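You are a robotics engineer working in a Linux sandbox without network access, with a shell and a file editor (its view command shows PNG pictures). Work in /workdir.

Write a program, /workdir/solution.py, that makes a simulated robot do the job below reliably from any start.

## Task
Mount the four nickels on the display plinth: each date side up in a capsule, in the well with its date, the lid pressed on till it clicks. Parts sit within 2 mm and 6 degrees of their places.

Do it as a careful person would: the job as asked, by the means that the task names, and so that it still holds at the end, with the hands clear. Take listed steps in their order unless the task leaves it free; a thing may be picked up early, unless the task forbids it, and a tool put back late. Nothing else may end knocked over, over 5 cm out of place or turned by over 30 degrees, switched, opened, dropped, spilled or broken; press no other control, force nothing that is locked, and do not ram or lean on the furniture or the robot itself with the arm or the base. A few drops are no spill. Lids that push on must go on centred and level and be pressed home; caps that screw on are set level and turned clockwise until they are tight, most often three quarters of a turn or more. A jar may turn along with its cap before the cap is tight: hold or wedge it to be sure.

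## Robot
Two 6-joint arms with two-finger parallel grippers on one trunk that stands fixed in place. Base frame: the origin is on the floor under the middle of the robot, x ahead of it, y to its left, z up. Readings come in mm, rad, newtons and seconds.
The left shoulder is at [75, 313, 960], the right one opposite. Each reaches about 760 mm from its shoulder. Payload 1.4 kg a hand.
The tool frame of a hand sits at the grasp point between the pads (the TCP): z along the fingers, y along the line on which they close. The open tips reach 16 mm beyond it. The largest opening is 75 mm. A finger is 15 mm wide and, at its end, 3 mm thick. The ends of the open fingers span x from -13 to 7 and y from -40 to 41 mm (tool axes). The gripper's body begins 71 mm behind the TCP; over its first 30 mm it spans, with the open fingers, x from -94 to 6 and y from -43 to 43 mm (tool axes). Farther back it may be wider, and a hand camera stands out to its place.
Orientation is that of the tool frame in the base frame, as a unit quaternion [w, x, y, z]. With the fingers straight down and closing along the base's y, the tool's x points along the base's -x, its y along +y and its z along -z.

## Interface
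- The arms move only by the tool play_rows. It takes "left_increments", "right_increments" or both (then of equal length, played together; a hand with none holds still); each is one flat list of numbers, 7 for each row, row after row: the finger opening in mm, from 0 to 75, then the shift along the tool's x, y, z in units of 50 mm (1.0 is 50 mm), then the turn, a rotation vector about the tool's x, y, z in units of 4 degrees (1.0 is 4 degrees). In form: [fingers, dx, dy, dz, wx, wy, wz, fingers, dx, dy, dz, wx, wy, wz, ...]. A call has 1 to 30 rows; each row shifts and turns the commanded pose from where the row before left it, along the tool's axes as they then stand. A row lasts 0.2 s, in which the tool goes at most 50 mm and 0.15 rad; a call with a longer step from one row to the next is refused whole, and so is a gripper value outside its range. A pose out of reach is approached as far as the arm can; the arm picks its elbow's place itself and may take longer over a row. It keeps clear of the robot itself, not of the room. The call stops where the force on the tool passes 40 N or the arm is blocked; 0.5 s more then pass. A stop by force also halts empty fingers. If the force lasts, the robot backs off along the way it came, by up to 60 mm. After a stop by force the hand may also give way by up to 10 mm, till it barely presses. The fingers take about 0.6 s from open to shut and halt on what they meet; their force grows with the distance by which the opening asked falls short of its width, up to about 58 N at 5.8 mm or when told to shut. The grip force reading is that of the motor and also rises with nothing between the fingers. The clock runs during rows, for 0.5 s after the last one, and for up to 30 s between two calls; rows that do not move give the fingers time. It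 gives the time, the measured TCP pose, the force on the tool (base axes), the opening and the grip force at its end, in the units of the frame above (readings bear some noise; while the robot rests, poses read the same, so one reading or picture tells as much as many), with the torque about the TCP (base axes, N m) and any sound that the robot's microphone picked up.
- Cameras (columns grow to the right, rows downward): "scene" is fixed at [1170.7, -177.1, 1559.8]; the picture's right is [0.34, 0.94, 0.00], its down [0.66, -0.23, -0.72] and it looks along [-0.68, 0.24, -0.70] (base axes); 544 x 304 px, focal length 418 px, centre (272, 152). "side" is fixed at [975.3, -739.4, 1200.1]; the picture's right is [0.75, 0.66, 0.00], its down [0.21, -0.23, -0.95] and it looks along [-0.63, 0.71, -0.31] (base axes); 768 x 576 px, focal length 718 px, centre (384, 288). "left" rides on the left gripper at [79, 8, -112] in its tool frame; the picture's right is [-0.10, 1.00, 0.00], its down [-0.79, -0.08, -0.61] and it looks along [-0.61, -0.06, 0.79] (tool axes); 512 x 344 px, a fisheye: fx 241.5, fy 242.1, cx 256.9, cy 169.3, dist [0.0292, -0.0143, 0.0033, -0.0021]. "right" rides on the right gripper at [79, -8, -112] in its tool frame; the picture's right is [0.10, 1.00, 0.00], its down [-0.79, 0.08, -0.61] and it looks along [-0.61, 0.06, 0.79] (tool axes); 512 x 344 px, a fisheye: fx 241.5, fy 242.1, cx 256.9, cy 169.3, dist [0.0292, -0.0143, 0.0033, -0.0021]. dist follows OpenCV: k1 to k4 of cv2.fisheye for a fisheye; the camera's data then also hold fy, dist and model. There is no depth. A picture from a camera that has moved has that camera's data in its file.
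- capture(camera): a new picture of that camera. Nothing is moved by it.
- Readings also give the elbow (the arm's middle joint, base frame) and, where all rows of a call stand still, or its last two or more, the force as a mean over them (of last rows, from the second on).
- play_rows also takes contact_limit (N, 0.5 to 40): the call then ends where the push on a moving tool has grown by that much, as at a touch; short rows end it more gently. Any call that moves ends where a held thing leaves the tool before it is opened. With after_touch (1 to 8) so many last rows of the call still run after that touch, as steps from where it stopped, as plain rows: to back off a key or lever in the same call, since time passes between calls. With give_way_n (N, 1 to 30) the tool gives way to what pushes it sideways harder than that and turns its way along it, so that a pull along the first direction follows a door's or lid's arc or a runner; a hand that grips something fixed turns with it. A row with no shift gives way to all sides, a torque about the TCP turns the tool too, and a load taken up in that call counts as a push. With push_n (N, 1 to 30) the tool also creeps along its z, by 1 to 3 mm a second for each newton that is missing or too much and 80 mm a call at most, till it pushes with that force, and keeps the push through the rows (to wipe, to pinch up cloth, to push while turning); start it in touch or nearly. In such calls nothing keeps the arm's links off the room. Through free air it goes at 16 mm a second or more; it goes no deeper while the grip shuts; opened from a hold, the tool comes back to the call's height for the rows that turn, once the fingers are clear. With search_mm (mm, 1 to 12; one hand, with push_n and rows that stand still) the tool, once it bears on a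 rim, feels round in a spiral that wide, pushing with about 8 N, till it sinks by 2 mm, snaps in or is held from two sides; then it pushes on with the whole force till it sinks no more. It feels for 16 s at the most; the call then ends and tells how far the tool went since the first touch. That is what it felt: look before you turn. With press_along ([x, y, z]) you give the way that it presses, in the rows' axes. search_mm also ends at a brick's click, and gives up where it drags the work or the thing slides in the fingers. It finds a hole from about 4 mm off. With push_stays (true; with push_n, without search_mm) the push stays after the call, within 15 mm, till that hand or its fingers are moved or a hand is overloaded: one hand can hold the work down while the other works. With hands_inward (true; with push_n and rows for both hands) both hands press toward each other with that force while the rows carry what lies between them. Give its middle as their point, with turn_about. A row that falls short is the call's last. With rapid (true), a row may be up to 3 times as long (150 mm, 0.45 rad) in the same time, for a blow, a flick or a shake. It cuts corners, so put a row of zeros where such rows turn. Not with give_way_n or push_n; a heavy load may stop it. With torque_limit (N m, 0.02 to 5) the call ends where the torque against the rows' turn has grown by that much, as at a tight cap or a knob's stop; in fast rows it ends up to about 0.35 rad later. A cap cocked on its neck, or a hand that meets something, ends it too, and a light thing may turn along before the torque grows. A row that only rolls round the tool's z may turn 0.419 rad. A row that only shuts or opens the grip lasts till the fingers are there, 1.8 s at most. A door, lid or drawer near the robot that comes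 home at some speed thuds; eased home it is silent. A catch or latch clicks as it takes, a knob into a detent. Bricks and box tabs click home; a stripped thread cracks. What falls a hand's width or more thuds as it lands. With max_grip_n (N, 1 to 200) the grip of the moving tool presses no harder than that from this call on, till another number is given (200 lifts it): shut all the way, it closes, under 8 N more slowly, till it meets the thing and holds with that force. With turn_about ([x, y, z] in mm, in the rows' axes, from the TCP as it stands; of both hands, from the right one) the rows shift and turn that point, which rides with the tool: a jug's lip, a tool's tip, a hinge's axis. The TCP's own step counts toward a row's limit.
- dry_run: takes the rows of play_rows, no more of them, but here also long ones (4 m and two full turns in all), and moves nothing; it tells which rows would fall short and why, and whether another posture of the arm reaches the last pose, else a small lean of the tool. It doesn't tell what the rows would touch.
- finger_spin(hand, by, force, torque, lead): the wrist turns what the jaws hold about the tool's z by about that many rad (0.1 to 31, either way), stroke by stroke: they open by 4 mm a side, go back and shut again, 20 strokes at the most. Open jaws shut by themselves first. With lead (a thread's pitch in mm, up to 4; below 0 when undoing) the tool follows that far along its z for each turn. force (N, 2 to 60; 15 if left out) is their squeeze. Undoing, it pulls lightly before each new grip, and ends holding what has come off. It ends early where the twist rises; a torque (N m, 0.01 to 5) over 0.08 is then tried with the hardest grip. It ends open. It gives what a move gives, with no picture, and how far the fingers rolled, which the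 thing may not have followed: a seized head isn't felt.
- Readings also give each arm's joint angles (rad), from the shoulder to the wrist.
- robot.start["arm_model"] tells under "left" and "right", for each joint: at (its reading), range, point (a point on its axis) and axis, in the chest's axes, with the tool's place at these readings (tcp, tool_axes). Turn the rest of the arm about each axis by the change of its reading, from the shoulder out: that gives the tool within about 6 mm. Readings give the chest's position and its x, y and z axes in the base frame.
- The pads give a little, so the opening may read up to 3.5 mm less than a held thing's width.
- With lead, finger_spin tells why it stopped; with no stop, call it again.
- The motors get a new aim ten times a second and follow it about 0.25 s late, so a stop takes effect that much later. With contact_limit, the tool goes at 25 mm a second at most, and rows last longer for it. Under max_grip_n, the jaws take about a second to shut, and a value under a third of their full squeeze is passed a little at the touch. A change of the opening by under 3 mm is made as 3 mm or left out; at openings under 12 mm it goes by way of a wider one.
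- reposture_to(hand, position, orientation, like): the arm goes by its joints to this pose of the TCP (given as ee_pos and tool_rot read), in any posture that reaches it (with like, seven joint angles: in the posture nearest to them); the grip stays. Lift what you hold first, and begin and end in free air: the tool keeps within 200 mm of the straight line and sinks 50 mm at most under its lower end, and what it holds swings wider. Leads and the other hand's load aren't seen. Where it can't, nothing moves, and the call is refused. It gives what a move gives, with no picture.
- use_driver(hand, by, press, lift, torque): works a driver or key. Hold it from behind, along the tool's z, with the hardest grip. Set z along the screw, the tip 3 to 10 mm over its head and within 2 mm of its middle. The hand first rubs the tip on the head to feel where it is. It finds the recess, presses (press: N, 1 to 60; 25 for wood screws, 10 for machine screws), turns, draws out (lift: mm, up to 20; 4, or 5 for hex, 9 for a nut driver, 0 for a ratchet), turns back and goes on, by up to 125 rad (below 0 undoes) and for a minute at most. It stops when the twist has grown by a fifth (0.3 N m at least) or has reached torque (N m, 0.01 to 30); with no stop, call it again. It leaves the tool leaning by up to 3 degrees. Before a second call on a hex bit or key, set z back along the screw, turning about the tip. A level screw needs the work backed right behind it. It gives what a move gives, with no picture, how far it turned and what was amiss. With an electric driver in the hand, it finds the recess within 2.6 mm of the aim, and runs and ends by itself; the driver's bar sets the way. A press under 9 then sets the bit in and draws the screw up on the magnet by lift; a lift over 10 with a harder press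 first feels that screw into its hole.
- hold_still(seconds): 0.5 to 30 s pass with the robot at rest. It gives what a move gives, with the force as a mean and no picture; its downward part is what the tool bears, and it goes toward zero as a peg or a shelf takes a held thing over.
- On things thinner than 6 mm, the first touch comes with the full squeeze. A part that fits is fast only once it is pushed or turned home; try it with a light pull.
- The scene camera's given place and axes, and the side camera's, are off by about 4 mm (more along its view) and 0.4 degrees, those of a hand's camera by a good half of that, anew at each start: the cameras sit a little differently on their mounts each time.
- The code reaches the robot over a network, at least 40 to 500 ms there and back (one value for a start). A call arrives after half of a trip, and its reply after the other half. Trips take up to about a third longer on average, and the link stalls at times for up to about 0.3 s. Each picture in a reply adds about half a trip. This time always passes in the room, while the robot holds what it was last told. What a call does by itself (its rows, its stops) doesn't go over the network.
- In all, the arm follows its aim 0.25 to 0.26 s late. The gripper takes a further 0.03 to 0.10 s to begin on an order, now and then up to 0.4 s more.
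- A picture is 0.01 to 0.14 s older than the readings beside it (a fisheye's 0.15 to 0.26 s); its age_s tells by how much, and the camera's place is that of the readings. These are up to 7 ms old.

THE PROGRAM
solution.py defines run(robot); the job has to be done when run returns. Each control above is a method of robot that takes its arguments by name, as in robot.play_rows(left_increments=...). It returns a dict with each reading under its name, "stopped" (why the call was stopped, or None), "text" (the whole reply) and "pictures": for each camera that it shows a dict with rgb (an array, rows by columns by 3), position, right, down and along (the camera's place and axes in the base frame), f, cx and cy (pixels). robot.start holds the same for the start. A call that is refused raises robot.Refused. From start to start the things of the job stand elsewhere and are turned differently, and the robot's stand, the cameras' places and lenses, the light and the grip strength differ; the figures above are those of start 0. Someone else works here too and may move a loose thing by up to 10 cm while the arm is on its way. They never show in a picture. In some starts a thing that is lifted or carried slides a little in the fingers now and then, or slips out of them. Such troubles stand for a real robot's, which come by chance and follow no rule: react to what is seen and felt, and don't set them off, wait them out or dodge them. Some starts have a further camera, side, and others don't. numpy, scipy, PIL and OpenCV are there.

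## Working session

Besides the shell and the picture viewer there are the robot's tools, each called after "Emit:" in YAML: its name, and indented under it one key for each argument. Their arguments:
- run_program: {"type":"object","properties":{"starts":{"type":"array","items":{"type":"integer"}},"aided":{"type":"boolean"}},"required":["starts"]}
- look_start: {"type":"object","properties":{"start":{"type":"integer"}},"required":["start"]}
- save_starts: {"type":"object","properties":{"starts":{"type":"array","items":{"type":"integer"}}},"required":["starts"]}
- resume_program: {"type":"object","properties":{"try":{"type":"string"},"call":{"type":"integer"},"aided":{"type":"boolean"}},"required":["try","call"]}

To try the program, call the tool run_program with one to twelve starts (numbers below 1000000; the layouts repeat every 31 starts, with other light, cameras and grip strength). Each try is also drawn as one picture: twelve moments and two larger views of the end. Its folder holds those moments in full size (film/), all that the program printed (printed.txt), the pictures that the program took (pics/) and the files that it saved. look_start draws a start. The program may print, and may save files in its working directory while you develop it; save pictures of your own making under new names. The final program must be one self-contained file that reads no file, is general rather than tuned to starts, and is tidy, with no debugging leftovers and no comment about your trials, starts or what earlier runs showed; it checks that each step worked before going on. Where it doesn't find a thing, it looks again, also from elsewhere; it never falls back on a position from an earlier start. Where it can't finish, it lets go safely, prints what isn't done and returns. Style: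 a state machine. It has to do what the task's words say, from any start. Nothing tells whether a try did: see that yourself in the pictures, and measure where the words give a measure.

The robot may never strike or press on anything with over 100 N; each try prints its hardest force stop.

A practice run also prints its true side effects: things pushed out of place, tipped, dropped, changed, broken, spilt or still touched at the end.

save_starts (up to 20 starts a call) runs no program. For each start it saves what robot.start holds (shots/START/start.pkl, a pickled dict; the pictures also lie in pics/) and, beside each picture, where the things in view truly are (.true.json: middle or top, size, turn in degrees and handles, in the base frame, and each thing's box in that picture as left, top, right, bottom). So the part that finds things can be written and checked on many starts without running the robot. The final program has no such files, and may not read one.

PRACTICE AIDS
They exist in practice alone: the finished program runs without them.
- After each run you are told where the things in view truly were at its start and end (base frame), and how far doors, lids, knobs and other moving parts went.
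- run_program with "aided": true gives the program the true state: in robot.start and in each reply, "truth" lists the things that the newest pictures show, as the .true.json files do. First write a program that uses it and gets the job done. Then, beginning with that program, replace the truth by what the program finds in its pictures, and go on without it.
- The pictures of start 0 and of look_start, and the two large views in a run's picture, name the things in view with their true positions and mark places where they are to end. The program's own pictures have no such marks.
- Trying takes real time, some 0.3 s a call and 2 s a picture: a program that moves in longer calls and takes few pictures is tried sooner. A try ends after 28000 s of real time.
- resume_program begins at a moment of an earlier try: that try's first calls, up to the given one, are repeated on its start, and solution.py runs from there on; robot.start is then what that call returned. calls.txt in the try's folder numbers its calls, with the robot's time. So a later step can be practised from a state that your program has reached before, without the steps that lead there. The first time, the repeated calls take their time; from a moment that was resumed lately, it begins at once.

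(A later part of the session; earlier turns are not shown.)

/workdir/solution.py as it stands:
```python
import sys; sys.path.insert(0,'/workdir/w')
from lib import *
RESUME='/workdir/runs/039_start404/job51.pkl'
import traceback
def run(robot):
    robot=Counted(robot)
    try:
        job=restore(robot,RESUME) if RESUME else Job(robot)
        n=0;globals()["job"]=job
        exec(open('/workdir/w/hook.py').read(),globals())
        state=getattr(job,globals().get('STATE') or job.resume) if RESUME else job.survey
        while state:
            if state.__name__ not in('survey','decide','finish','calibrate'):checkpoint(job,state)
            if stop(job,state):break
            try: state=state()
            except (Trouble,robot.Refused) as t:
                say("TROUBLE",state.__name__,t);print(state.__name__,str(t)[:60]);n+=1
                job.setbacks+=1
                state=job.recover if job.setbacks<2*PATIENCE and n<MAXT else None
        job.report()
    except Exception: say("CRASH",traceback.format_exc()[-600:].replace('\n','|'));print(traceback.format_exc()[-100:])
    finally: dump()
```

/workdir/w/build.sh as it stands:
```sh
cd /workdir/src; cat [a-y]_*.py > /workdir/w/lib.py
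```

```bash
cd /workdir; wc -l src/*.py; cat w/hook.py; cat w/hook_plain.py; cat w/mk.sh; cat w/drv.py
```

```text
   58 src/a_geom.py
  162 src/b_vision.py
  101 src/c_things.py
   52 src/d_chain.py
  287 src/e_arm.py
  167 src/f_world.py
  153 src/g_plan.py
  712 src/h_job.py
  123 src/y_dev.py
   13 src/z_run.py
 1828 total
MAXT=1
TIPPING=Stance(58,0.0)
def tr(arm,tag,part):
    arm.picture();t=TRUTH[0];t=t['things'] if isinstance(t,dict) else t
    key={"capsule": "coin capsule", "coin": "nickel", "lid": "capsule lid"}[part.kind.name]
    c=[x for x in t if key in x['name']]
    x=min(c,key=lambda x:length(x['centre']-arm.pose()[:3,3])) if c else None
    say("X",tag,arm.pose()[:3,3],np.degrees(np.arcsin(length(arm.pose()[:2,2]))),arm.read('opening'),arm.read('finger_force'),x and (x['centre'],x.get('tilt')))
def one(arm,part,spot):
    job.errand=Errand(arm,part,job.wells[0],job.plinth,np.zeros(3));job.pick()
    kind=part.kind;board=part.board
    top=np.r_[part.place[:2],part.place[2]+kind.hollow];rp=7.5 if kind is COIN else 10.5
    front=arm.pose()[:3,0]*(1,1,0);front=front/length(front)@board.pose[:3,:3]
    edge=top+(rp+0.4*kind.radius)*front
    job.steer(arm,board,edge+9*UP,4,(-4,4),arm.held_at)
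    job.steer(arm,board,edge+3*UP,1.2,(-2,2),arm.held_at);tr(arm,'over',part)
    arm.grip(0,max_grip_n=3)
    goal=arm.pose()[:3,3]-6*UP
    for f in (1,3,5):
        arm.touch(goal,f);tr(arm,'cock%d'%f,part)
    arm.rise(CARRY_HEIGHT);tr(arm,'up',part)
    job.ready(arm,PUSHING)
    job.visit(arm,job.table,spot-760*UP)
    arm.use(TIPPING);arm.move(arm.joints_for(spot+50*UP));arm.rise(760+30);tr(arm,'tipped',part)
    arm.held=None
    arm.grip(kind.gape);arm.rise(CARRY_HEIGHT)
    job.ready(arm,OVERHEAD);job.visit(arm,job.table,spot-760*UP);tr(arm,'end',part)
    for z in (30,20): arm.rise(760+z);tr(arm,'low',part)
    arm.rise(CARRY_HEIGHT)
def test():
    L,R=job.arms
    one(R,job.errand.part,np.array([490,-330,760.]))
    one(R,job.boards[3].parts[0],np.array([540,-240,760.]))
    one(L,job.boards[2].parts[0],np.array([490,170,760.]))
job.test=test;STATE='test'
def checkpoint(*a):pass
def stop(job,state): return False
MAXT=14
def stop(job,state): return False
# dev build: sh w/mk.sh [checkpoint path]
cd /workdir; sh w/build.sh; (echo "import sys; sys.path.insert(0,'/workdir/w')"; echo "from lib import *"; echo "RESUME='$1'"; cat w/drv.py) > solution.py
import traceback
def run(robot):
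    robot=Counted(robot)
    try:
        job=restore(robot,RESUME) if RESUME else Job(robot)
        n=0;globals()["job"]=job
        exec(open('/workdir/w/hook.py').read(),globals())
        state=getattr(job,globals().get('STATE') or job.resume) if RESUME else job.survey
        while state:
            if state.__name__ not in('survey','decide','finish','calibrate'):checkpoint(job,state)
            if stop(job,state):break
            try: state=state()
            except (Trouble,robot.Refused) as t:
                say("TROUBLE",state.__name__,t);print(state.__name__,str(t)[:60]);n+=1
                job.setbacks+=1
                state=job.recover if job.setbacks<2*PATIENCE and n<MAXT else None
        job.report()
    except Exception: say("CRASH",traceback.format_exc()[-600:].replace('\n','|'));print(traceback.format_exc()[-100:])
    finally: dump()
```

```bash
cd /workdir; cat src/a_geom.py src/b_vision.py src/c_things.py
```

```text
"""Mount four nickels on the display plinth: capsule, coin and lid for each dated well."""
import itertools

import cv2
import numpy as np
from scipy import fft, ndimage
from scipy.spatial.transform import Rotation

# ------------------------------------------------------------------ geometry (mm, rad)

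UP = np.array([0.0, 0.0, 1.0])
TABLE_HEIGHT = 760.0


def frame(position=(0, 0, 0), turn=(0, 0, 0)):
    """A 4x4 pose from a position and a rotation vector or matrix."""
    pose = np.eye(4)
    pose[:3, :3] = turn if np.ndim(turn) == 2 else Rotation.from_rotvec(turn).as_matrix()
    pose[:3, 3] = position
    return pose


def inverse(pose):
    return frame(-pose[:3, 3] @ pose[:3, :3], pose[:3, :3].T)


def transform(pose, points):
    return np.asarray(points, float) @ pose[:3, :3].T + pose[:3, 3]


def turn_of(pose):
    return Rotation.from_matrix(pose[:3, :3]).as_rotvec()


def difference(goal, pose):
    """Shift and turn, in the outer frame, that take pose to goal."""
    return np.r_[goal[:3, 3] - pose[:3, 3], turn_of(goal @ inverse(pose))]


def heading(vector):
    return np.arctan2(vector[1], vector[0])


def wrap(angle):
    return (angle + np.pi) % (2 * np.pi) - np.pi


def length(vector):
    return float(np.linalg.norm(vector))


def level(x, y, yaw):
    """A pose on the table."""
    return frame((x, y, TABLE_HEIGHT), yaw * UP)


def flat(pose):
    return np.array([pose[0, 3], pose[1, 3], heading(pose[:, 0])])


# ------------------------------------------------------------------ vision
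# An edge model is an array with one row for each point of an outline: place (3), tangent (3, counter-
# clockwise from above), colour weights (3, higher inside; all zero: any step), side (+1: seen only where the outline faces
# the camera, -1: only where it faces away) and group (outlines that share one blur allowance).

GROUPS = 5


def outline(points, tangents, contrast, group, side=0):
    return np.c_[points, tangents, np.tile([*contrast, side, group], (len(points), 1))]


def polyline(corners, contrast, group, spacing=2.5, inset=1.5):
    parts = []
    for start, end in zip(np.array(corners[:-1], float), np.array(corners[1:], float)):
        span = length(end - start)
        along = np.linspace(inset, span - inset, max(2, int(span / spacing)))
        tangent = (end - start) / span
        parts.append(outline(start + along[:, None] * tangent, np.tile(tangent, (len(along), 1)), contrast, group))
    return np.vstack(parts)


def rectangle(centre, width, depth, contrast, group):
    signs = [(1, 1), (-1, 1), (-1, -1), (1, -1), (1, 1)]
    return polyline([np.add(centre, (a * width / 2, b * depth / 2, 0)) for a, b in signs], contrast, group)


def circle(centre, radius, contrast, group, side=0, count=48):
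    angle = np.arange(count) * 2 * np.pi / count
    outward = np.c_[np.cos(angle), np.sin(angle), np.zeros(count)]
    return outline(centre + radius * outward, np.cross(UP, outward), contrast, group, side)


class View:
    """A picture with its lens, its given pose and a mask of the pixels that show nothing of use."""

    def __init__(self, picture):
        self.lens = picture
        self.pose = frame(picture["position"], Rotation.from_matrix(
            np.array([picture["right"], picture["down"], picture["along"]]).T).as_matrix())
        self.rgb = cv2.GaussianBlur(picture["rgb"].astype(np.float32), (0, 0), 0.7)
        self.hidden = cv2.dilate((cv2.blur(self.rgb.max(2), (5, 5)) < 4).astype(np.uint8), np.ones((9, 9)))

    def project(self, points):
        """Pixels of points given in the camera's frame."""
        lens = self.lens
        if "dist" in lens:
            radius = np.hypot(points[..., 0], points[..., 1]) + 1e-9
            angle = np.minimum(np.arctan2(radius, points[..., 2]), 1.4)
            scale = angle * np.polyval([*lens["dist"][::-1], 1], angle ** 2) / radius
        else:
            scale = 1 / np.maximum(points[..., 2], 1.0)
        focal = np.array([lens["f"], lens.get("fy", lens["f"])])
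        return points[..., :2] * scale[..., None] * focal + [lens["cx"] - 0.5, lens["cy"] - 0.5]

    def sample(self, pixels):
        return cv2.remap(self.rgb, pixels.astype(np.float32), None, cv2.INTER_LINEAR, borderMode=cv2.BORDER_REPLICATE)

    def shows(self, pixels):
        rows, columns = self.hidden.shape
        inside = (pixels > 3).all(-1) & (pixels < [columns - 4, rows - 4]).all(-1)
        index = np.where(inside[..., None], pixels, 0).round().astype(int)
        return inside & (self.hidden[index[..., 1], index[..., 0]] == 0)

    def hide(self, points, margin=3):
        """Masks the hull of points given in the camera's frame."""
        hull = cv2.convexHull(self.project(points).round().astype(np.int32))
        cv2.fillConvexPoly(self.hidden, hull, 1)
        cv2.polylines(self.hidden, [hull], True, 1, max(1, 2 * margin))

    def find_edges(self, model, to_camera, reach):
        """Looks across each model edge, up to reach pixels away, for the step in colour that it makes."""
        place, tangent, contrast = model[:, :3], model[:, 3:6], model[:, 6:9]
        pixels = self.project(transform(to_camera, place))
        along = self.project(transform(to_camera, place + 0.1 * tangent)) - pixels
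        outward = along[:, ::-1] * [-1, 1] / (np.linalg.norm(along, axis=1)[:, None] + 1e-9)
        facing = ((inverse(to_camera)[:3, 3] - place) * np.cross(tangent, UP)).sum(1)
        visible = self.shows(pixels) & (facing * model[:, 9] >= 0)
        offsets = np.arange(-reach - 1, reach + 1.01, 0.5)
        profile = self.sample(pixels[:, None] + offsets[:, None] * outward[:, None])
        step = profile[:, :-2] - profile[:, 2:]
        step = np.where(contrast.any(1)[:, None], (step * contrast[:, None]).sum(2), np.sqrt((step ** 2).mean(2)))
        before, middle, after, offsets = step[:, :-2], step[:, 1:-1], step[:, 2:], offsets[2:-2]
        merit = np.where((middle >= before) & (middle > after), middle, 0) * np.exp(-0.5 * (offsets / reach) ** 2)
        best = np.arange(len(model)), merit.argmax(1)
        bend = np.minimum(before[best] - 2 * middle[best] + after[best], -1e-6)
        offset = offsets[best[1]] + np.clip(0.25 * (before[best] - after[best]) / bend, -0.5, 0.5)
        strength = np.where(visible & (merit[best] > 2.5), np.minimum(middle[best] / 15, 1), 0)
        return pixels + offset[:, None] * outward, outward, strength, visible


class Fit:
    """The rigid motion of a model that lays its edges best on one or more pictures.

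    shots holds (view, model, model-to-camera pose); spread is how far the model may be off (three shifts,
    three turns about pivot); reaches are the widths in pixels of the successive edge searches.
    """

    def __init__(self, shots, spread, reaches, pivot=(0, 0, 0)):
        self.pivot, self.spread = np.array(pivot, float), np.array(spread, float)
        state = np.zeros(6 + GROUPS)
        for reach in reaches:
            found = [view.find_edges(model, pose @ self.motion_of(state), reach) for view, model, pose in shots]
            strength, visible = (np.concatenate([edges[k] for edges in found]) for k in (2, 3))
            prior = 1 / np.r_[self.spread, np.full(GROUPS, 0.4 / reach)] ** 2
            misses = self.misses(shots, found, state)
            slope = np.array([self.misses(shots, found, state + 1e-4 * unit) - misses
                              for unit in np.eye(len(state))]).T / 1e-4
            for _ in range(5):
                weight = strength / (1 + (misses / max(0.35, 0.2 * reach)) ** 2)
                change = -np.linalg.solve(slope.T @ (slope * weight[:, None]) + np.diag(prior),
                                          slope.T @ (weight * misses) + prior * state)
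                state, misses = state + change, misses + slope @ change
        self.state, self.motion = state, self.motion_of(state)
        self.agreeing = (np.abs(misses) < 0.7) & (strength > 0)
        self.count = int(self.agreeing.sum())
        self.share = self.count / max(1, visible.sum())
        self.found, self.residual = found, misses  # DEV

    def motion_of(self, state):
        return frame(self.pivot + state[:3], state[3:6]) @ frame(-self.pivot)

    def misses(self, shots, found, state):
        motion = self.motion_of(state)
        return np.concatenate([
            ((view.project(transform(pose @ motion, model[:, :3])) - edges[0]) * edges[1]).sum(1)
            + state[6 + model[:, 10].astype(int)] for (view, model, pose), edges in zip(shots, found)])


def search(view, camera, model, centre, span, yaws, cell):
    """The score and the best level pose of a model within span of centre; an edge that fails to show counts against."""
    size = fft.next_fast_len(int(2 * (span + np.abs(model[:, :2]).max() + 20) / cell))
    axis = (np.arange(2 * size) - size) * cell / 2
    x, y = np.meshgrid(axis, axis, indexing="ij")
    layers = []
    for group in np.unique(model[:, 10]):
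        edges = model[model[:, 10] == group]
        ground = np.stack([x, y, np.full_like(x, edges[:, 2].mean())], -1) + centre
        pixels = view.project(transform(inverse(camera), ground))
        shade = cv2.GaussianBlur(view.sample(pixels) @ edges[0, 6:9].astype(np.float32), (0, 0), 1.6)[::2, ::2]
        fall_x, fall_y = np.gradient(-shade)
        shown = view.shows(pixels[::2, ::2])
        fall = (fall_x + 1j * fall_y) * shown
        layers.append((fft.fft2((fall / (np.abs(fall) + 6)).astype(np.complex64)), edges, 1))
    layers.append((fft.fft2(shown.astype(np.complex64)), model, 0))
    allowed = np.hypot(x, y)[::2, ::2] <= span
    best = (-np.inf, None)
    for yaw in yaws:
        total = 0
        for spectrum, edges, directed in layers:
            place = (edges[:, 0] + 1j * edges[:, 1]) * np.exp(1j * yaw) / cell
            kernel = np.zeros((size, size), np.complex64)
            np.add.at(kernel, (place.real.round().astype(int), place.imag.round().astype(int)),
                      (edges[:, 4] - 1j * edges[:, 3]) * np.exp(1j * yaw) if directed else -0.2)
            total = total + spectrum * np.conj(fft.fft2(kernel))
        score = np.where(allowed, fft.ifft2(total).real, -len(model)) / len(model)
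        i, j = np.unravel_index(score.argmax(), score.shape)
        if score[i, j] > best[0]:
            best = (float(score[i, j]), frame(np.add(centre, (axis[2 * i], axis[2 * j], 0)), yaw * UP))
    return best


# ------------------------------------------------------------------ the things of the job
# A board's frame lies under its middle on the table, x along its length. A part's place is the middle of its underside.

RED, BLUE, YELLOW, BLUISH = (1, 0, 0), (0, 0, 1), (0.7, 0.7, -1.4), (-1, -0.3, 1.3)
LIGHT, DARK, ANY = (0.33, 0.34, 0.33), (-0.33, -0.34, -0.33), (0, 0, 0)
ROW = [np.array([x, 12.0, 0.0]) for x in (-75, -25, 25, 75)]      # wells, and the coins' pedestals
SQUARE = [np.array([x, y, 0.0]) for x in (-28, 28) for y in (-30, 30)]
PLINTH_TOP, WELL_RADIUS, WELL_DEPTH, BOARD_TOP, PEDESTAL_TOP = 18.0, 15.9, 2.1, 8.0, 19.0


class Kind:
    """Sizes of a part.

    grip is the height of the fingertips over its underside, hollow how far it sinks over a narrow support; waits and
    ends are the heights of its underside on its board and in a well, released that of the fingertips as they let it
    go; snug is how far from its seat it may be seen when it is surely in.
    """

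    def __init__(self, name, radius, height, grip, hollow, waits, released, ends, snug, rings, looks):
        self.name, self.radius, self.height, self.grip, self.hollow = name, radius, height, grip, hollow
        self.waits, self.released, self.ends, self.snug = waits, released, ends, snug
        self.edges, *self.looks = (np.vstack([circle((0, 0, z), r, contrast, 2 + k) for k, (r, z, contrast) in enumerate(look)])
                                   for look in [rings, *looks])
        self.gape = 2 * radius + 11

    def __reduce__(self):  # DEV
        return self.name.upper()  # DEV

    def hull(self):
        return np.vstack([circle((0, 0, z), self.radius + 0.5, ANY, 0, count=16)[:, :3] for z in (0, self.height)])


CAPSULE = Kind("capsule", radius=15.5, height=6, grip=1.8, hollow=0, waits=17, released=19.3, ends=15.5, snug=1.3,
               rings=[(10.95, 5, LIGHT), (14.2, 6, DARK)], looks=[[(10.7, 5, LIGHT), (14.2, 6, DARK)]])
COIN = Kind("coin", radius=10.6, height=2, grip=-1, hollow=0, waits=19, released=22.2, ends=18, snug=0.7,
            rings=[(10.6, 2, ANY)], looks=[[(10.6, 2, contrast)] for contrast in (LIGHT, DARK, YELLOW, BLUISH)])
LID = Kind("lid", radius=17.3, height=4, grip=-0.7, hollow=3, waits=19, released=20, ends=18.5, snug=1.7,
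           rings=[(17.6, 2.5, BLUE)], looks=[[(17.6, 2.5, BLUE), (14.4, 4, DARK)]])
BLURRED_CAPSULE = np.vstack([circle((0, 0, 4.5), 9.3, LIGHT, 2), circle((0, 0, 4.5), 16, DARK, 3)])


class Part:
    def __init__(self, kind, board, place):
        self.kind, self.board, self.place = kind, board, np.array(place, float)
        self.rubs = 0

    def position(self):
        return transform(self.board.pose, self.place)

    def lay(self, board, place):
        self.board, self.place = board, np.array(place, float)
        board.parts.append(self)

    def edges(self, from_afar):
        """Its outlines in the frame of its board."""
        return (BLURRED_CAPSULE if from_afar and self.kind is CAPSULE else self.kind.edges)[::2] + np.r_[self.place, np.zeros(8)]


class Board:
    def __init__(self, name):
        self.name, self.pose, self.parts = name, None, []
        self.size = np.array({"plinth": (210, 80), "coin": (200, 62)}.get(name, (100, 110)))
        label = {"plinth": (0, -36, PLINTH_TOP), "coin": (0, -31.7, BOARD_TOP + 0.6)}.get(name)
        self.labels = [seat + label for seat in ROW] if label else []
        self.dates = [(0.0, None)] * len(self.labels)       # the sharpest picture of each label
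        for kind, seats in ((COIN, ROW), (CAPSULE, SQUARE), (LID, SQUARE)):
            if kind.name == name:
                self.parts = [Part(kind, self, seat + kind.waits * UP) for seat in seats]

    def hull(self):
        return [(x * self.size[0] / 2, y * self.size[1] / 2, z) for x in (-1, 1) for y in (-1, 1) for z in (0, 22)]

    def gap(self, points):
        """How far points lie beside the board."""
        return np.linalg.norm(np.maximum(np.abs(transform(inverse(self.pose), points)[..., :2]) - self.size / 2, 0), axis=-1)

    def parts_at(self, seat):
        return [part for part in self.parts if length((part.place - seat)[:2]) < 25]

    def edges(self, from_afar=False):
        """What shows of the board, with the parts that it now carries."""
        if self.name == "plinth":
            edges = [rectangle(label, 44, 18, RED, 0) for label in self.labels]
            top = rectangle(PLINTH_TOP * UP, 206.3, 76.2, BLUISH, 3)[::2]
            edges.append(top[top[:, 1] > -37])
            for seat in ROW:
                there = [part for part in self.parts_at(seat) if part.kind is not COIN]
                if there:
                    edges.append(there[-1].edges(from_afar))
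                else:
                    edges.append(circle(seat + PLINTH_TOP * UP, WELL_RADIUS, RED, 1, 1))
                    edges.append(circle(seat + (PLINTH_TOP - WELL_DEPTH) * UP, WELL_RADIUS, RED, 2, -1))
            return np.vstack(edges)
        edges = [rectangle(BOARD_TOP * UP, *self.size, YELLOW, 0)]
        if self.name == "coin":
            labels = np.vstack([rectangle(label, 44.7, 18, BLUE, 1) for label in self.labels])
            edges = [labels[labels[:, 1] > -28], edges[0][edges[0][:, 1] > -7]]
        own = [part for part in self.parts if part.kind.name == self.name and not (from_afar and part.kind is COIN)]
        return np.vstack(edges + [part.edges(from_afar) for part in own])
```

```bash
cd /workdir; cat src/d_chain.py src/e_arm.py
```

```text
# ------------------------------------------------------------------ kinematics

JOINTS = [0, 1, 3, 4, 5, 6]     # of the seven readings: base, shoulder, elbow, wrist pitch, wrist yaw, roll
STRAIGHTEST_ELBOW = 0.25


def tool_turn(yaw, tilt):
    """Tool axes with the closing line level; a positive tilt leans the fingers toward yaw, away from the camera."""
    return Rotation.from_euler("ZY", [yaw, -tilt]).as_matrix() @ np.diag([-1.0, 1.0, -1.0])


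class Chain:
    def __init__(self, model, chest):
        self.zero = np.array(model["at"])[JOINTS]
        self.limits = np.array(model["range"])[JOINTS]
        self.points = transform(chest, model["point"])[JOINTS]
        axes = np.array(model["axis"])[JOINTS] @ chest[:3, :3].T
        self.axes = axes / np.linalg.norm(axes, axis=1)[:, None]
        self.tool = chest @ frame(model["tcp"], Rotation.from_matrix(np.array(model["tool_axes"]).T).as_matrix())

    def forward(self, joints, point=(0, 0, 0)):
        """Pose of a point of the tool, and its Jacobian."""
        link, axes, points = np.eye(4), [], []
        turns = Rotation.from_rotvec(self.axes * (joints - self.zero)[:, None]).as_matrix()
        for axis, origin, turn in zip(self.axes, self.points, turns):
            axes.append(link[:3, :3] @ axis)
            points.append(transform(link, origin))
            link = link @ frame(origin - turn @ origin, turn)
        pose = link @ self.tool @ frame(point)
        return pose, np.vstack([np.cross(axes, pose[:3, 3] - points).T, np.transpose(axes)])

    def allows(self, joints, margin):
        return bool(np.all((joints > self.limits[:, 0] + margin) & (joints < self.limits[:, 1] - margin)))

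    def solve(self, goal, joints, point=(0, 0, 0), roll=None):
        """Joints for a pose of a point of the tool, or None. With roll, that joint is set and the yaw left free."""
        joints, scale = np.array(joints, float), np.array([1, 1, 1, 300, 300, 300])
        for _ in range(40):
            pose, jacobian = self.forward(joints, point)
            error = difference(goal, pose)
            if roll is not None:
                error[3:] = np.cross(pose[:3, :3] @ goal[2, :3], UP)
                error[5], jacobian[5] = roll - joints[5], np.eye(6)[5]
            error, jacobian = error * scale, jacobian * scale[:, None]
            if np.abs(error).max() < 0.002:
                return joints
            step = np.linalg.solve(jacobian.T @ jacobian + np.eye(6), jacobian.T @ error)
            joints = joints + step * min(1, 0.3 / np.abs(step).max())
            joints[2] = max(joints[2], STRAIGHTEST_ELBOW)
        return None


# ------------------------------------------------------------------ one arm

RESERVE = 12.0      # of the reach, for what the camera may yet correct
EASY_ELBOW = 0.6    # any straighter, the arm begins to sway
FRICTION = np.array([4.5, 14.0, 7.5, 10.5, 9.5, 10.0]) * 1e-3     # how far a joint trails its aim
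DETOUR = np.array([5.0, 2.0, 6.0, 6.0, 10.0, 10.0]) * 1e-3
JOINT_PACE = np.array([0.1, 0.07, 0.09, 0.12, 0.15, 0.15])        # in one row
STIFFNESS = np.array([80.0, 80.0, 80.0, 10.0, 10.0, 10.0]) * 1e3  # N mm per rad
FINGER_BACK = np.array([(6.2, 0.5, 13.7), (6.2, 2.3, 13.7), (6.9, 7.1, -14.2), (6.1, 21.7, -47.3)])
FINGER_PAD = np.array([(-33.4, 0, -27.3), (-20.1, 0, -2.3), (-8.3, 0, 11.7)])
FINGER_HULLS = [np.vstack([FINGER_BACK[:3], FINGER_PAD[1:]]),
                np.vstack([FINGER_BACK[2:], FINGER_PAD[:2], [(6, 24, -56), (4, 22, -72), (-45, 0, -72)]])]
BODY_HULL = [(x, y, z) for x, z in ((2, -72), (-12, -58), (2, -100), (-5, -135)) for y in (-41, 41)]


class Trouble(Exception):
    """A step did not work out."""


class Stance:
    """A way to hold the tool. Its tip is the corner of the fingers' ends that then lies lowest."""

    def __init__(self, tilt_degrees, roll):
        self.tilt, self.roll = np.radians(tilt_degrees), roll
        self.tip = np.array([np.clip(tilt_degrees, -7.0, 6.3), 0, 15.3])
        self.level = tool_turn(0, self.tilt).T

    def __reduce__(self):  # DEV
        return ([k for k, v in globals().items() if v is self] + [(Stance, (np.degrees(self.tilt), self.roll))])[0]  # DEV


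UPRIGHT = Stance(0, 0.0)
OVERHEAD = Stance(-26, 2.0)     # reaches far and looks down on the fingertips; more tilt brings the gripper's heel too low
PUSHING = Stance(38, 0.0)       # reaches farther; more tilt brings the camera too low


def finger_edges(opening):
    parts = []
    for side in (-1, 1):
        for corners in (FINGER_BACK, FINGER_PAD):
            parts.append(polyline(((corners + (0, opening / 2, 0)) * (1, side, 1))[::-side], (-1, 0, 0), 0, 1.5, 0.4))
    return np.vstack(parts)


class Arm:
    """Joint-level control. The true joints are taken to be the read ones plus a bias that the camera measures."""

    def __init__(self, robot, hand):
        self.robot, self.hand, self.reading = robot, hand, robot.start
        self.side = 1 if hand == "left" else -1
        chest = frame(self.reading["chest position"], np.transpose(self.reading["chest axes"]))
        self.chain = Chain(robot.start["arm_model"][hand], chest)
        self.base = self.chain.points[0]
        self.bias, self.trim = np.zeros(6), np.zeros(3)
        self.held, self.held_at = None, None
        self.stance, self.tip = UPRIGHT, UPRIGHT.tip
        self.other_lean, self.sure = (np.zeros(6), np.zeros(3)), False
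        self.opening, self.clicked, self.adrift = 75.0, False, False
        self.aim, self.command = self.joints(), self.read_pose()
        self.mount = self.given_mount = inverse(self.read_pose()) @ View(self.reading["pictures"][hand]).pose
        self.reach = self.reach_in(OVERHEAD)

    def read(self, name):
        return self.reading[f"{self.hand}_{name}"]

    def read_pose(self):
        w, *xyz = self.read("tool_rot")
        return frame(self.read("ee_pos"), Rotation.from_quat([*xyz, w]).as_matrix())

    def joints(self):
        """The read joints, sharpened by the tool position, which is read more finely."""
        joints = np.array(self.read("joint angles"))[JOINTS]
        pose, jacobian = self.chain.forward(joints)
        miss = self.read_pose()[:3, 3] - pose[:3, 3]
        return joints + np.linalg.lstsq(np.vstack([jacobian[:3], 200 * np.eye(6)]), np.r_[miss, np.zeros(6)])[0]

    def now(self):
        return self.joints() + self.bias

    def use(self, stance):
        """Changes the stance. Leaning the other way loads the wrist the other way, with a bias of its own."""
        if (stance.tilt > 0) != (self.stance.tilt > 0):
            self.other_lean, (self.bias, self.trim) = (self.bias, self.trim), self.other_lean
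            self.sure = False
        self.stance, self.tip = stance, stance.tip

    def pose(self, point=None):
        return self.chain.forward(self.now(), self.tip if point is None else point)[0]

    def camera(self, wrist=(0, 0)):
        return self.chain.forward(self.now() + np.r_[0, 0, 0, wrist, 0])[0] @ self.mount

    def solve(self, position, stance, point=None):
        """True joints that put the tip, or another point of the tool, at position; None where out of reach."""
        roll = -self.side * stance.roll + self.bias[5]
        guess = [-heading(position - self.base), 0.8, 1.2, 1.0, np.pi / 2, roll]
        goal = frame(position, tool_turn(0, stance.tilt))
        joints = self.chain.solve(goal, guess, stance.tip if point is None else point, roll)
        return joints if joints is not None and self.chain.allows(joints - self.bias, 0.04) else None

    def reach_in(self, stance):
        """How far from its base the arm can work in a stance."""
        near, far = 450.0, 700.0
        for _ in range(8):
            radius = (near + far) / 2
            spot = (self.base[0] + radius, self.base[1], TABLE_HEIGHT + 15)
            near, far = (near, radius) if self.solve(np.array(spot), stance) is None else (radius, far)
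        return near - RESERVE

    def spare(self, position):
        return self.reach - length((position - self.base)[:2])

    def toward(self, position, radius):
        """The point nearest to position within radius of the arm's base."""
        away = (position - self.base) * (1, 1, 0)
        return position - away * max(0, 1 - radius / length(away))

    def manages(self, joints):
        """Whether true joints leave the arm some room to give way."""
        return joints is not None and self.chain.allows(joints - self.bias, 0.2) and joints[2] > 0.45

    def stance_for(self, position, yaw, tilt_degrees):
        """The stance that gives the tool this yaw and tilt with its tip at position; None where out of reach."""
        guess = [-heading(position - self.base), 0.8, 1.2, 1.0, np.pi / 2, 0]
        goal = frame(position, tool_turn(yaw, np.radians(tilt_degrees)))
        joints = self.chain.solve(goal, guess, Stance(tilt_degrees, 0).tip)
        if not self.manages(joints):
            return None
        return Stance(tilt_degrees, -self.side * (joints - self.bias)[5])

    def joints_for(self, position, point=None):
        joints = self.solve(position, self.stance, point)
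        if joints is None:
            raise Trouble(f"the {self.hand} arm does not reach {position.round()}")
        return joints

    def joints_near(self, position, elbow=EASY_ELBOW):
        """Joints for position or, where the elbow would be too straight, for the first point toward the base where it is not."""
        for radius in np.arange(min(length((position - self.base)[:2]), 690), 200, -4):
            joints = self.solve(self.toward(position, radius), self.stance)
            if joints is not None and (joints - self.bias)[2] >= elbow:
                return joints
        return self.joints_for(position)

    def play(self, aims, **options):
        """One row for each set of joint aims. Rows are rounded as the robot rounds them, so that no error adds up."""
        for first in range(0, len(aims), 30):
            rows, command = [], self.command
            for aim in aims[first:first + 30]:
                step = inverse(command) @ self.chain.forward(aim)[0]
                shift, turn = step[:3, 3].round(1), np.degrees(turn_of(step)).round(2)
                command = command @ frame(shift, np.radians(turn))
                rows += [self.opening, *shift / 50, *turn / 4]
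            self.reading = self.robot.play_rows(**{f"{self.hand}_increments": [float(v) for v in rows]}, **options)
            self.aim, self.command = aim, command
            trace("play", self)  # DEV
            self.listen(self.reading)
            if self.reading["stopped"]:
                self.aim, self.command, self.adrift = self.joints(), self.read_pose(), True
                raise Trouble(self.reading["stopped"])

    def listen(self, reply):
        self.clicked |= any(sound in reply.get("text", "").partition("heard")[2] for sound in ("snap", "click"))

    def realign(self):
        """After a stop the robot's commanded pose is known only roughly; this sets it anew. Needs free air."""
        if not self.adrift:
            return
        pose = self.chain.forward(self.aim)[0]
        *xyz, w = Rotation.from_matrix(pose[:3, :3]).as_quat().tolist()
        self.reading = self.robot.reposture_to(hand=self.hand, position=pose[:3, 3].tolist(), orientation=[w, *xyz],
                                               like=np.insert(self.aim, 2, 0).tolist())
        self.command, self.adrift = pose, False
        trace("reposture", self)  # DEV

    def ramp(self, aims, pace):
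        """Rows from the present aim through the given ones, at most pace mm each."""
        rows, last = [], self.aim
        for aim in aims:
            gap = difference(self.chain.forward(aim)[0], self.chain.forward(last)[0])
            count = int(max(length(gap[:3]) / pace, length(gap[3:]) / 0.11, np.abs((aim - last) / JOINT_PACE).max())) + 1
            rows += list(np.linspace(last, aim, count + 1)[1:])
            last = aim
        return rows

    def move(self, *stops, pace=30, **options):
        """Goes through true joint positions, to within some millimetres, easing in and out."""
        rows = np.array([self.aim] + self.ramp([joints - self.bias for joints in stops], pace))
        self.play(list(ndimage.uniform_filter1d(np.pad(rows, ((0, 2), (0, 0)), "edge"), 3, 0, mode="nearest")), **options)

    def travel(self, position, height):
        """Rises to height and swings round the arm's base to above position, or as near to it as it reaches."""
        start, end = (self.toward(spot, self.reach - 10 if self.stance is OVERHEAD else np.inf) - self.base
                      for spot in (self.pose()[:3, 3], position))
        stops = []
        for share in np.linspace(0, 1, int(length((end - start)[:2]) / 60) + 2):
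            radius = (1 - share) * length(start[:2]) + share * length(end[:2])
            angle = heading(start) + share * wrap(heading(end) - heading(start))
            stops.append(self.joints_near(np.r_[self.base[:2] + radius * np.array([np.cos(angle), np.sin(angle)]), height]))
        self.move(*stops, pace=25)

    def glide(self, goal, steps):
        """Goes straight to true joints; the aim leads each joint by its friction, or the hand would drift aside."""
        start = self.now()
        lead = FRICTION * np.clip((goal - start) / FRICTION, -1, 1)
        start, end = start - self.bias + lead, goal - self.bias + lead
        self.play(self.ramp(np.linspace(start, end, steps), 14) + [end, end - lead])

    def rise(self, height):
        climb = abs(height - self.pose()[2, 3])
        elbow = min(EASY_ELBOW, self.joints()[2] + 0.004 * (climb - 30))
        self.glide(self.joints_near(np.r_[self.pose()[:2, 3], height], elbow), int(climb / 9) + 3)

    def settle(self, position, point=None):
        """Comes straight down onto a place, after a small detour that makes every joint arrive from the same side.

        The last row takes back the lead over the friction, under which the arm would creep on.
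        """
        way = np.array([1, -1, -1, 1, self.side, self.side])
        above, goal = (self.joints_for(position + self.trim + rise * UP, point) - self.bias - way * FRICTION for rise in (5, 0))
        detour = above + way * (2 * FRICTION + DETOUR)
        self.play(self.ramp([detour], 12) + [*np.linspace(detour, above, 4), *np.linspace(above, goal, 5)[1:],
                                             goal, goal, goal + way * FRICTION])

    def exert(self, joints, force, torque=(0, 0, 0)):
        """The aim that holds the arm at true joints while its tip exerts a force and a torque."""
        load = self.chain.forward(joints, self.tip)[1].T @ np.r_[force, torque] / STIFFNESS
        return joints - self.bias + load + FRICTION * np.clip(load / FRICTION, -1, 1)

    def touch(self, position, force):
        """Lays the fingertips on what lies at about position, with a light force."""
        aim = self.exert(self.joints_for(position), -force * UP)
        self.play(self.ramp([aim], 6) + [aim])

    def grip(self, opening, **options):
        self.opening = float(opening)
        self.play([self.aim], **options)

    def grips(self, kind):
        return abs(self.read("opening") + 1 - 2 * kind.radius) < 2.5

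    def held_height(self):
        """Of the held part's underside over the tip."""
        return (self.stance.level.T @ (self.held_at - self.tip))[2]

    def picture(self):
        reply = self.robot.capture(camera=self.hand)
        trace("picture", self, reply)  # DEV
        self.listen(reply)
        return View(reply["pictures"][self.hand])

    def view(self):
        """A picture with the gripper masked, taken at rest so that the last readings hold for it."""
        view = self.picture()
        for _ in range(2):
            if length((view.pose @ inverse(self.given_mount) - self.read_pose())[:3, 3]) > 1.5:
                say("  restless")  # DEV
                self.play([self.aim] * 3)
                view = self.picture()
        for hull in self.gripper():
            view.hide(transform(inverse(self.mount), hull))
        return view

    def gripper(self):
        """Convex pieces of the gripper, in the tool's frame."""
        return [(hull + (0, self.read("opening") / 2, 0)) * (1, side, 1) for hull in FINGER_HULLS for side in (-1, 1)] + [BODY_HULL]

    def limbs(self):
        """Convex pieces that hold the whole arm, in the base frame."""
        tool, cube = self.pose((0, 0, 0)), np.array([*itertools.product((-1, 1), repeat=3)])
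        spine = [self.base, self.read("elbow"), transform(tool, (-44, 0, -240)), transform(tool, (-44, 0, -100))]
        links = [np.vstack([start + 35 * cube, end + 35 * cube]) for start, end in zip(spine, spine[1:])]
        return links + [transform(tool, hull) for hull in self.gripper() + [(0, 0, -85) + cube * (90, 40, 25)]]

    def calibrate(self):
        """How well the outline of the fingers shows at three openings, and where the camera sits according to it."""
        shots = []
        for opening in (20, 45, 75):
            self.opening = opening
            self.play([self.aim] * 3)
            shots.append((self.picture(), finger_edges(self.read("opening")), inverse(self.mount)))
        self.given_mount = inverse(self.read_pose()) @ shots[-1][0].pose
        fit = Fit(shots, [4, 4, 4, 1e-4, 1e-4, 1e-4], (12, 9, 6, 4, 3, 2, 2))
        trace("calibrate", self, fit)  # DEV
        return fit.share, inverse(fit.motion) @ self.mount
```

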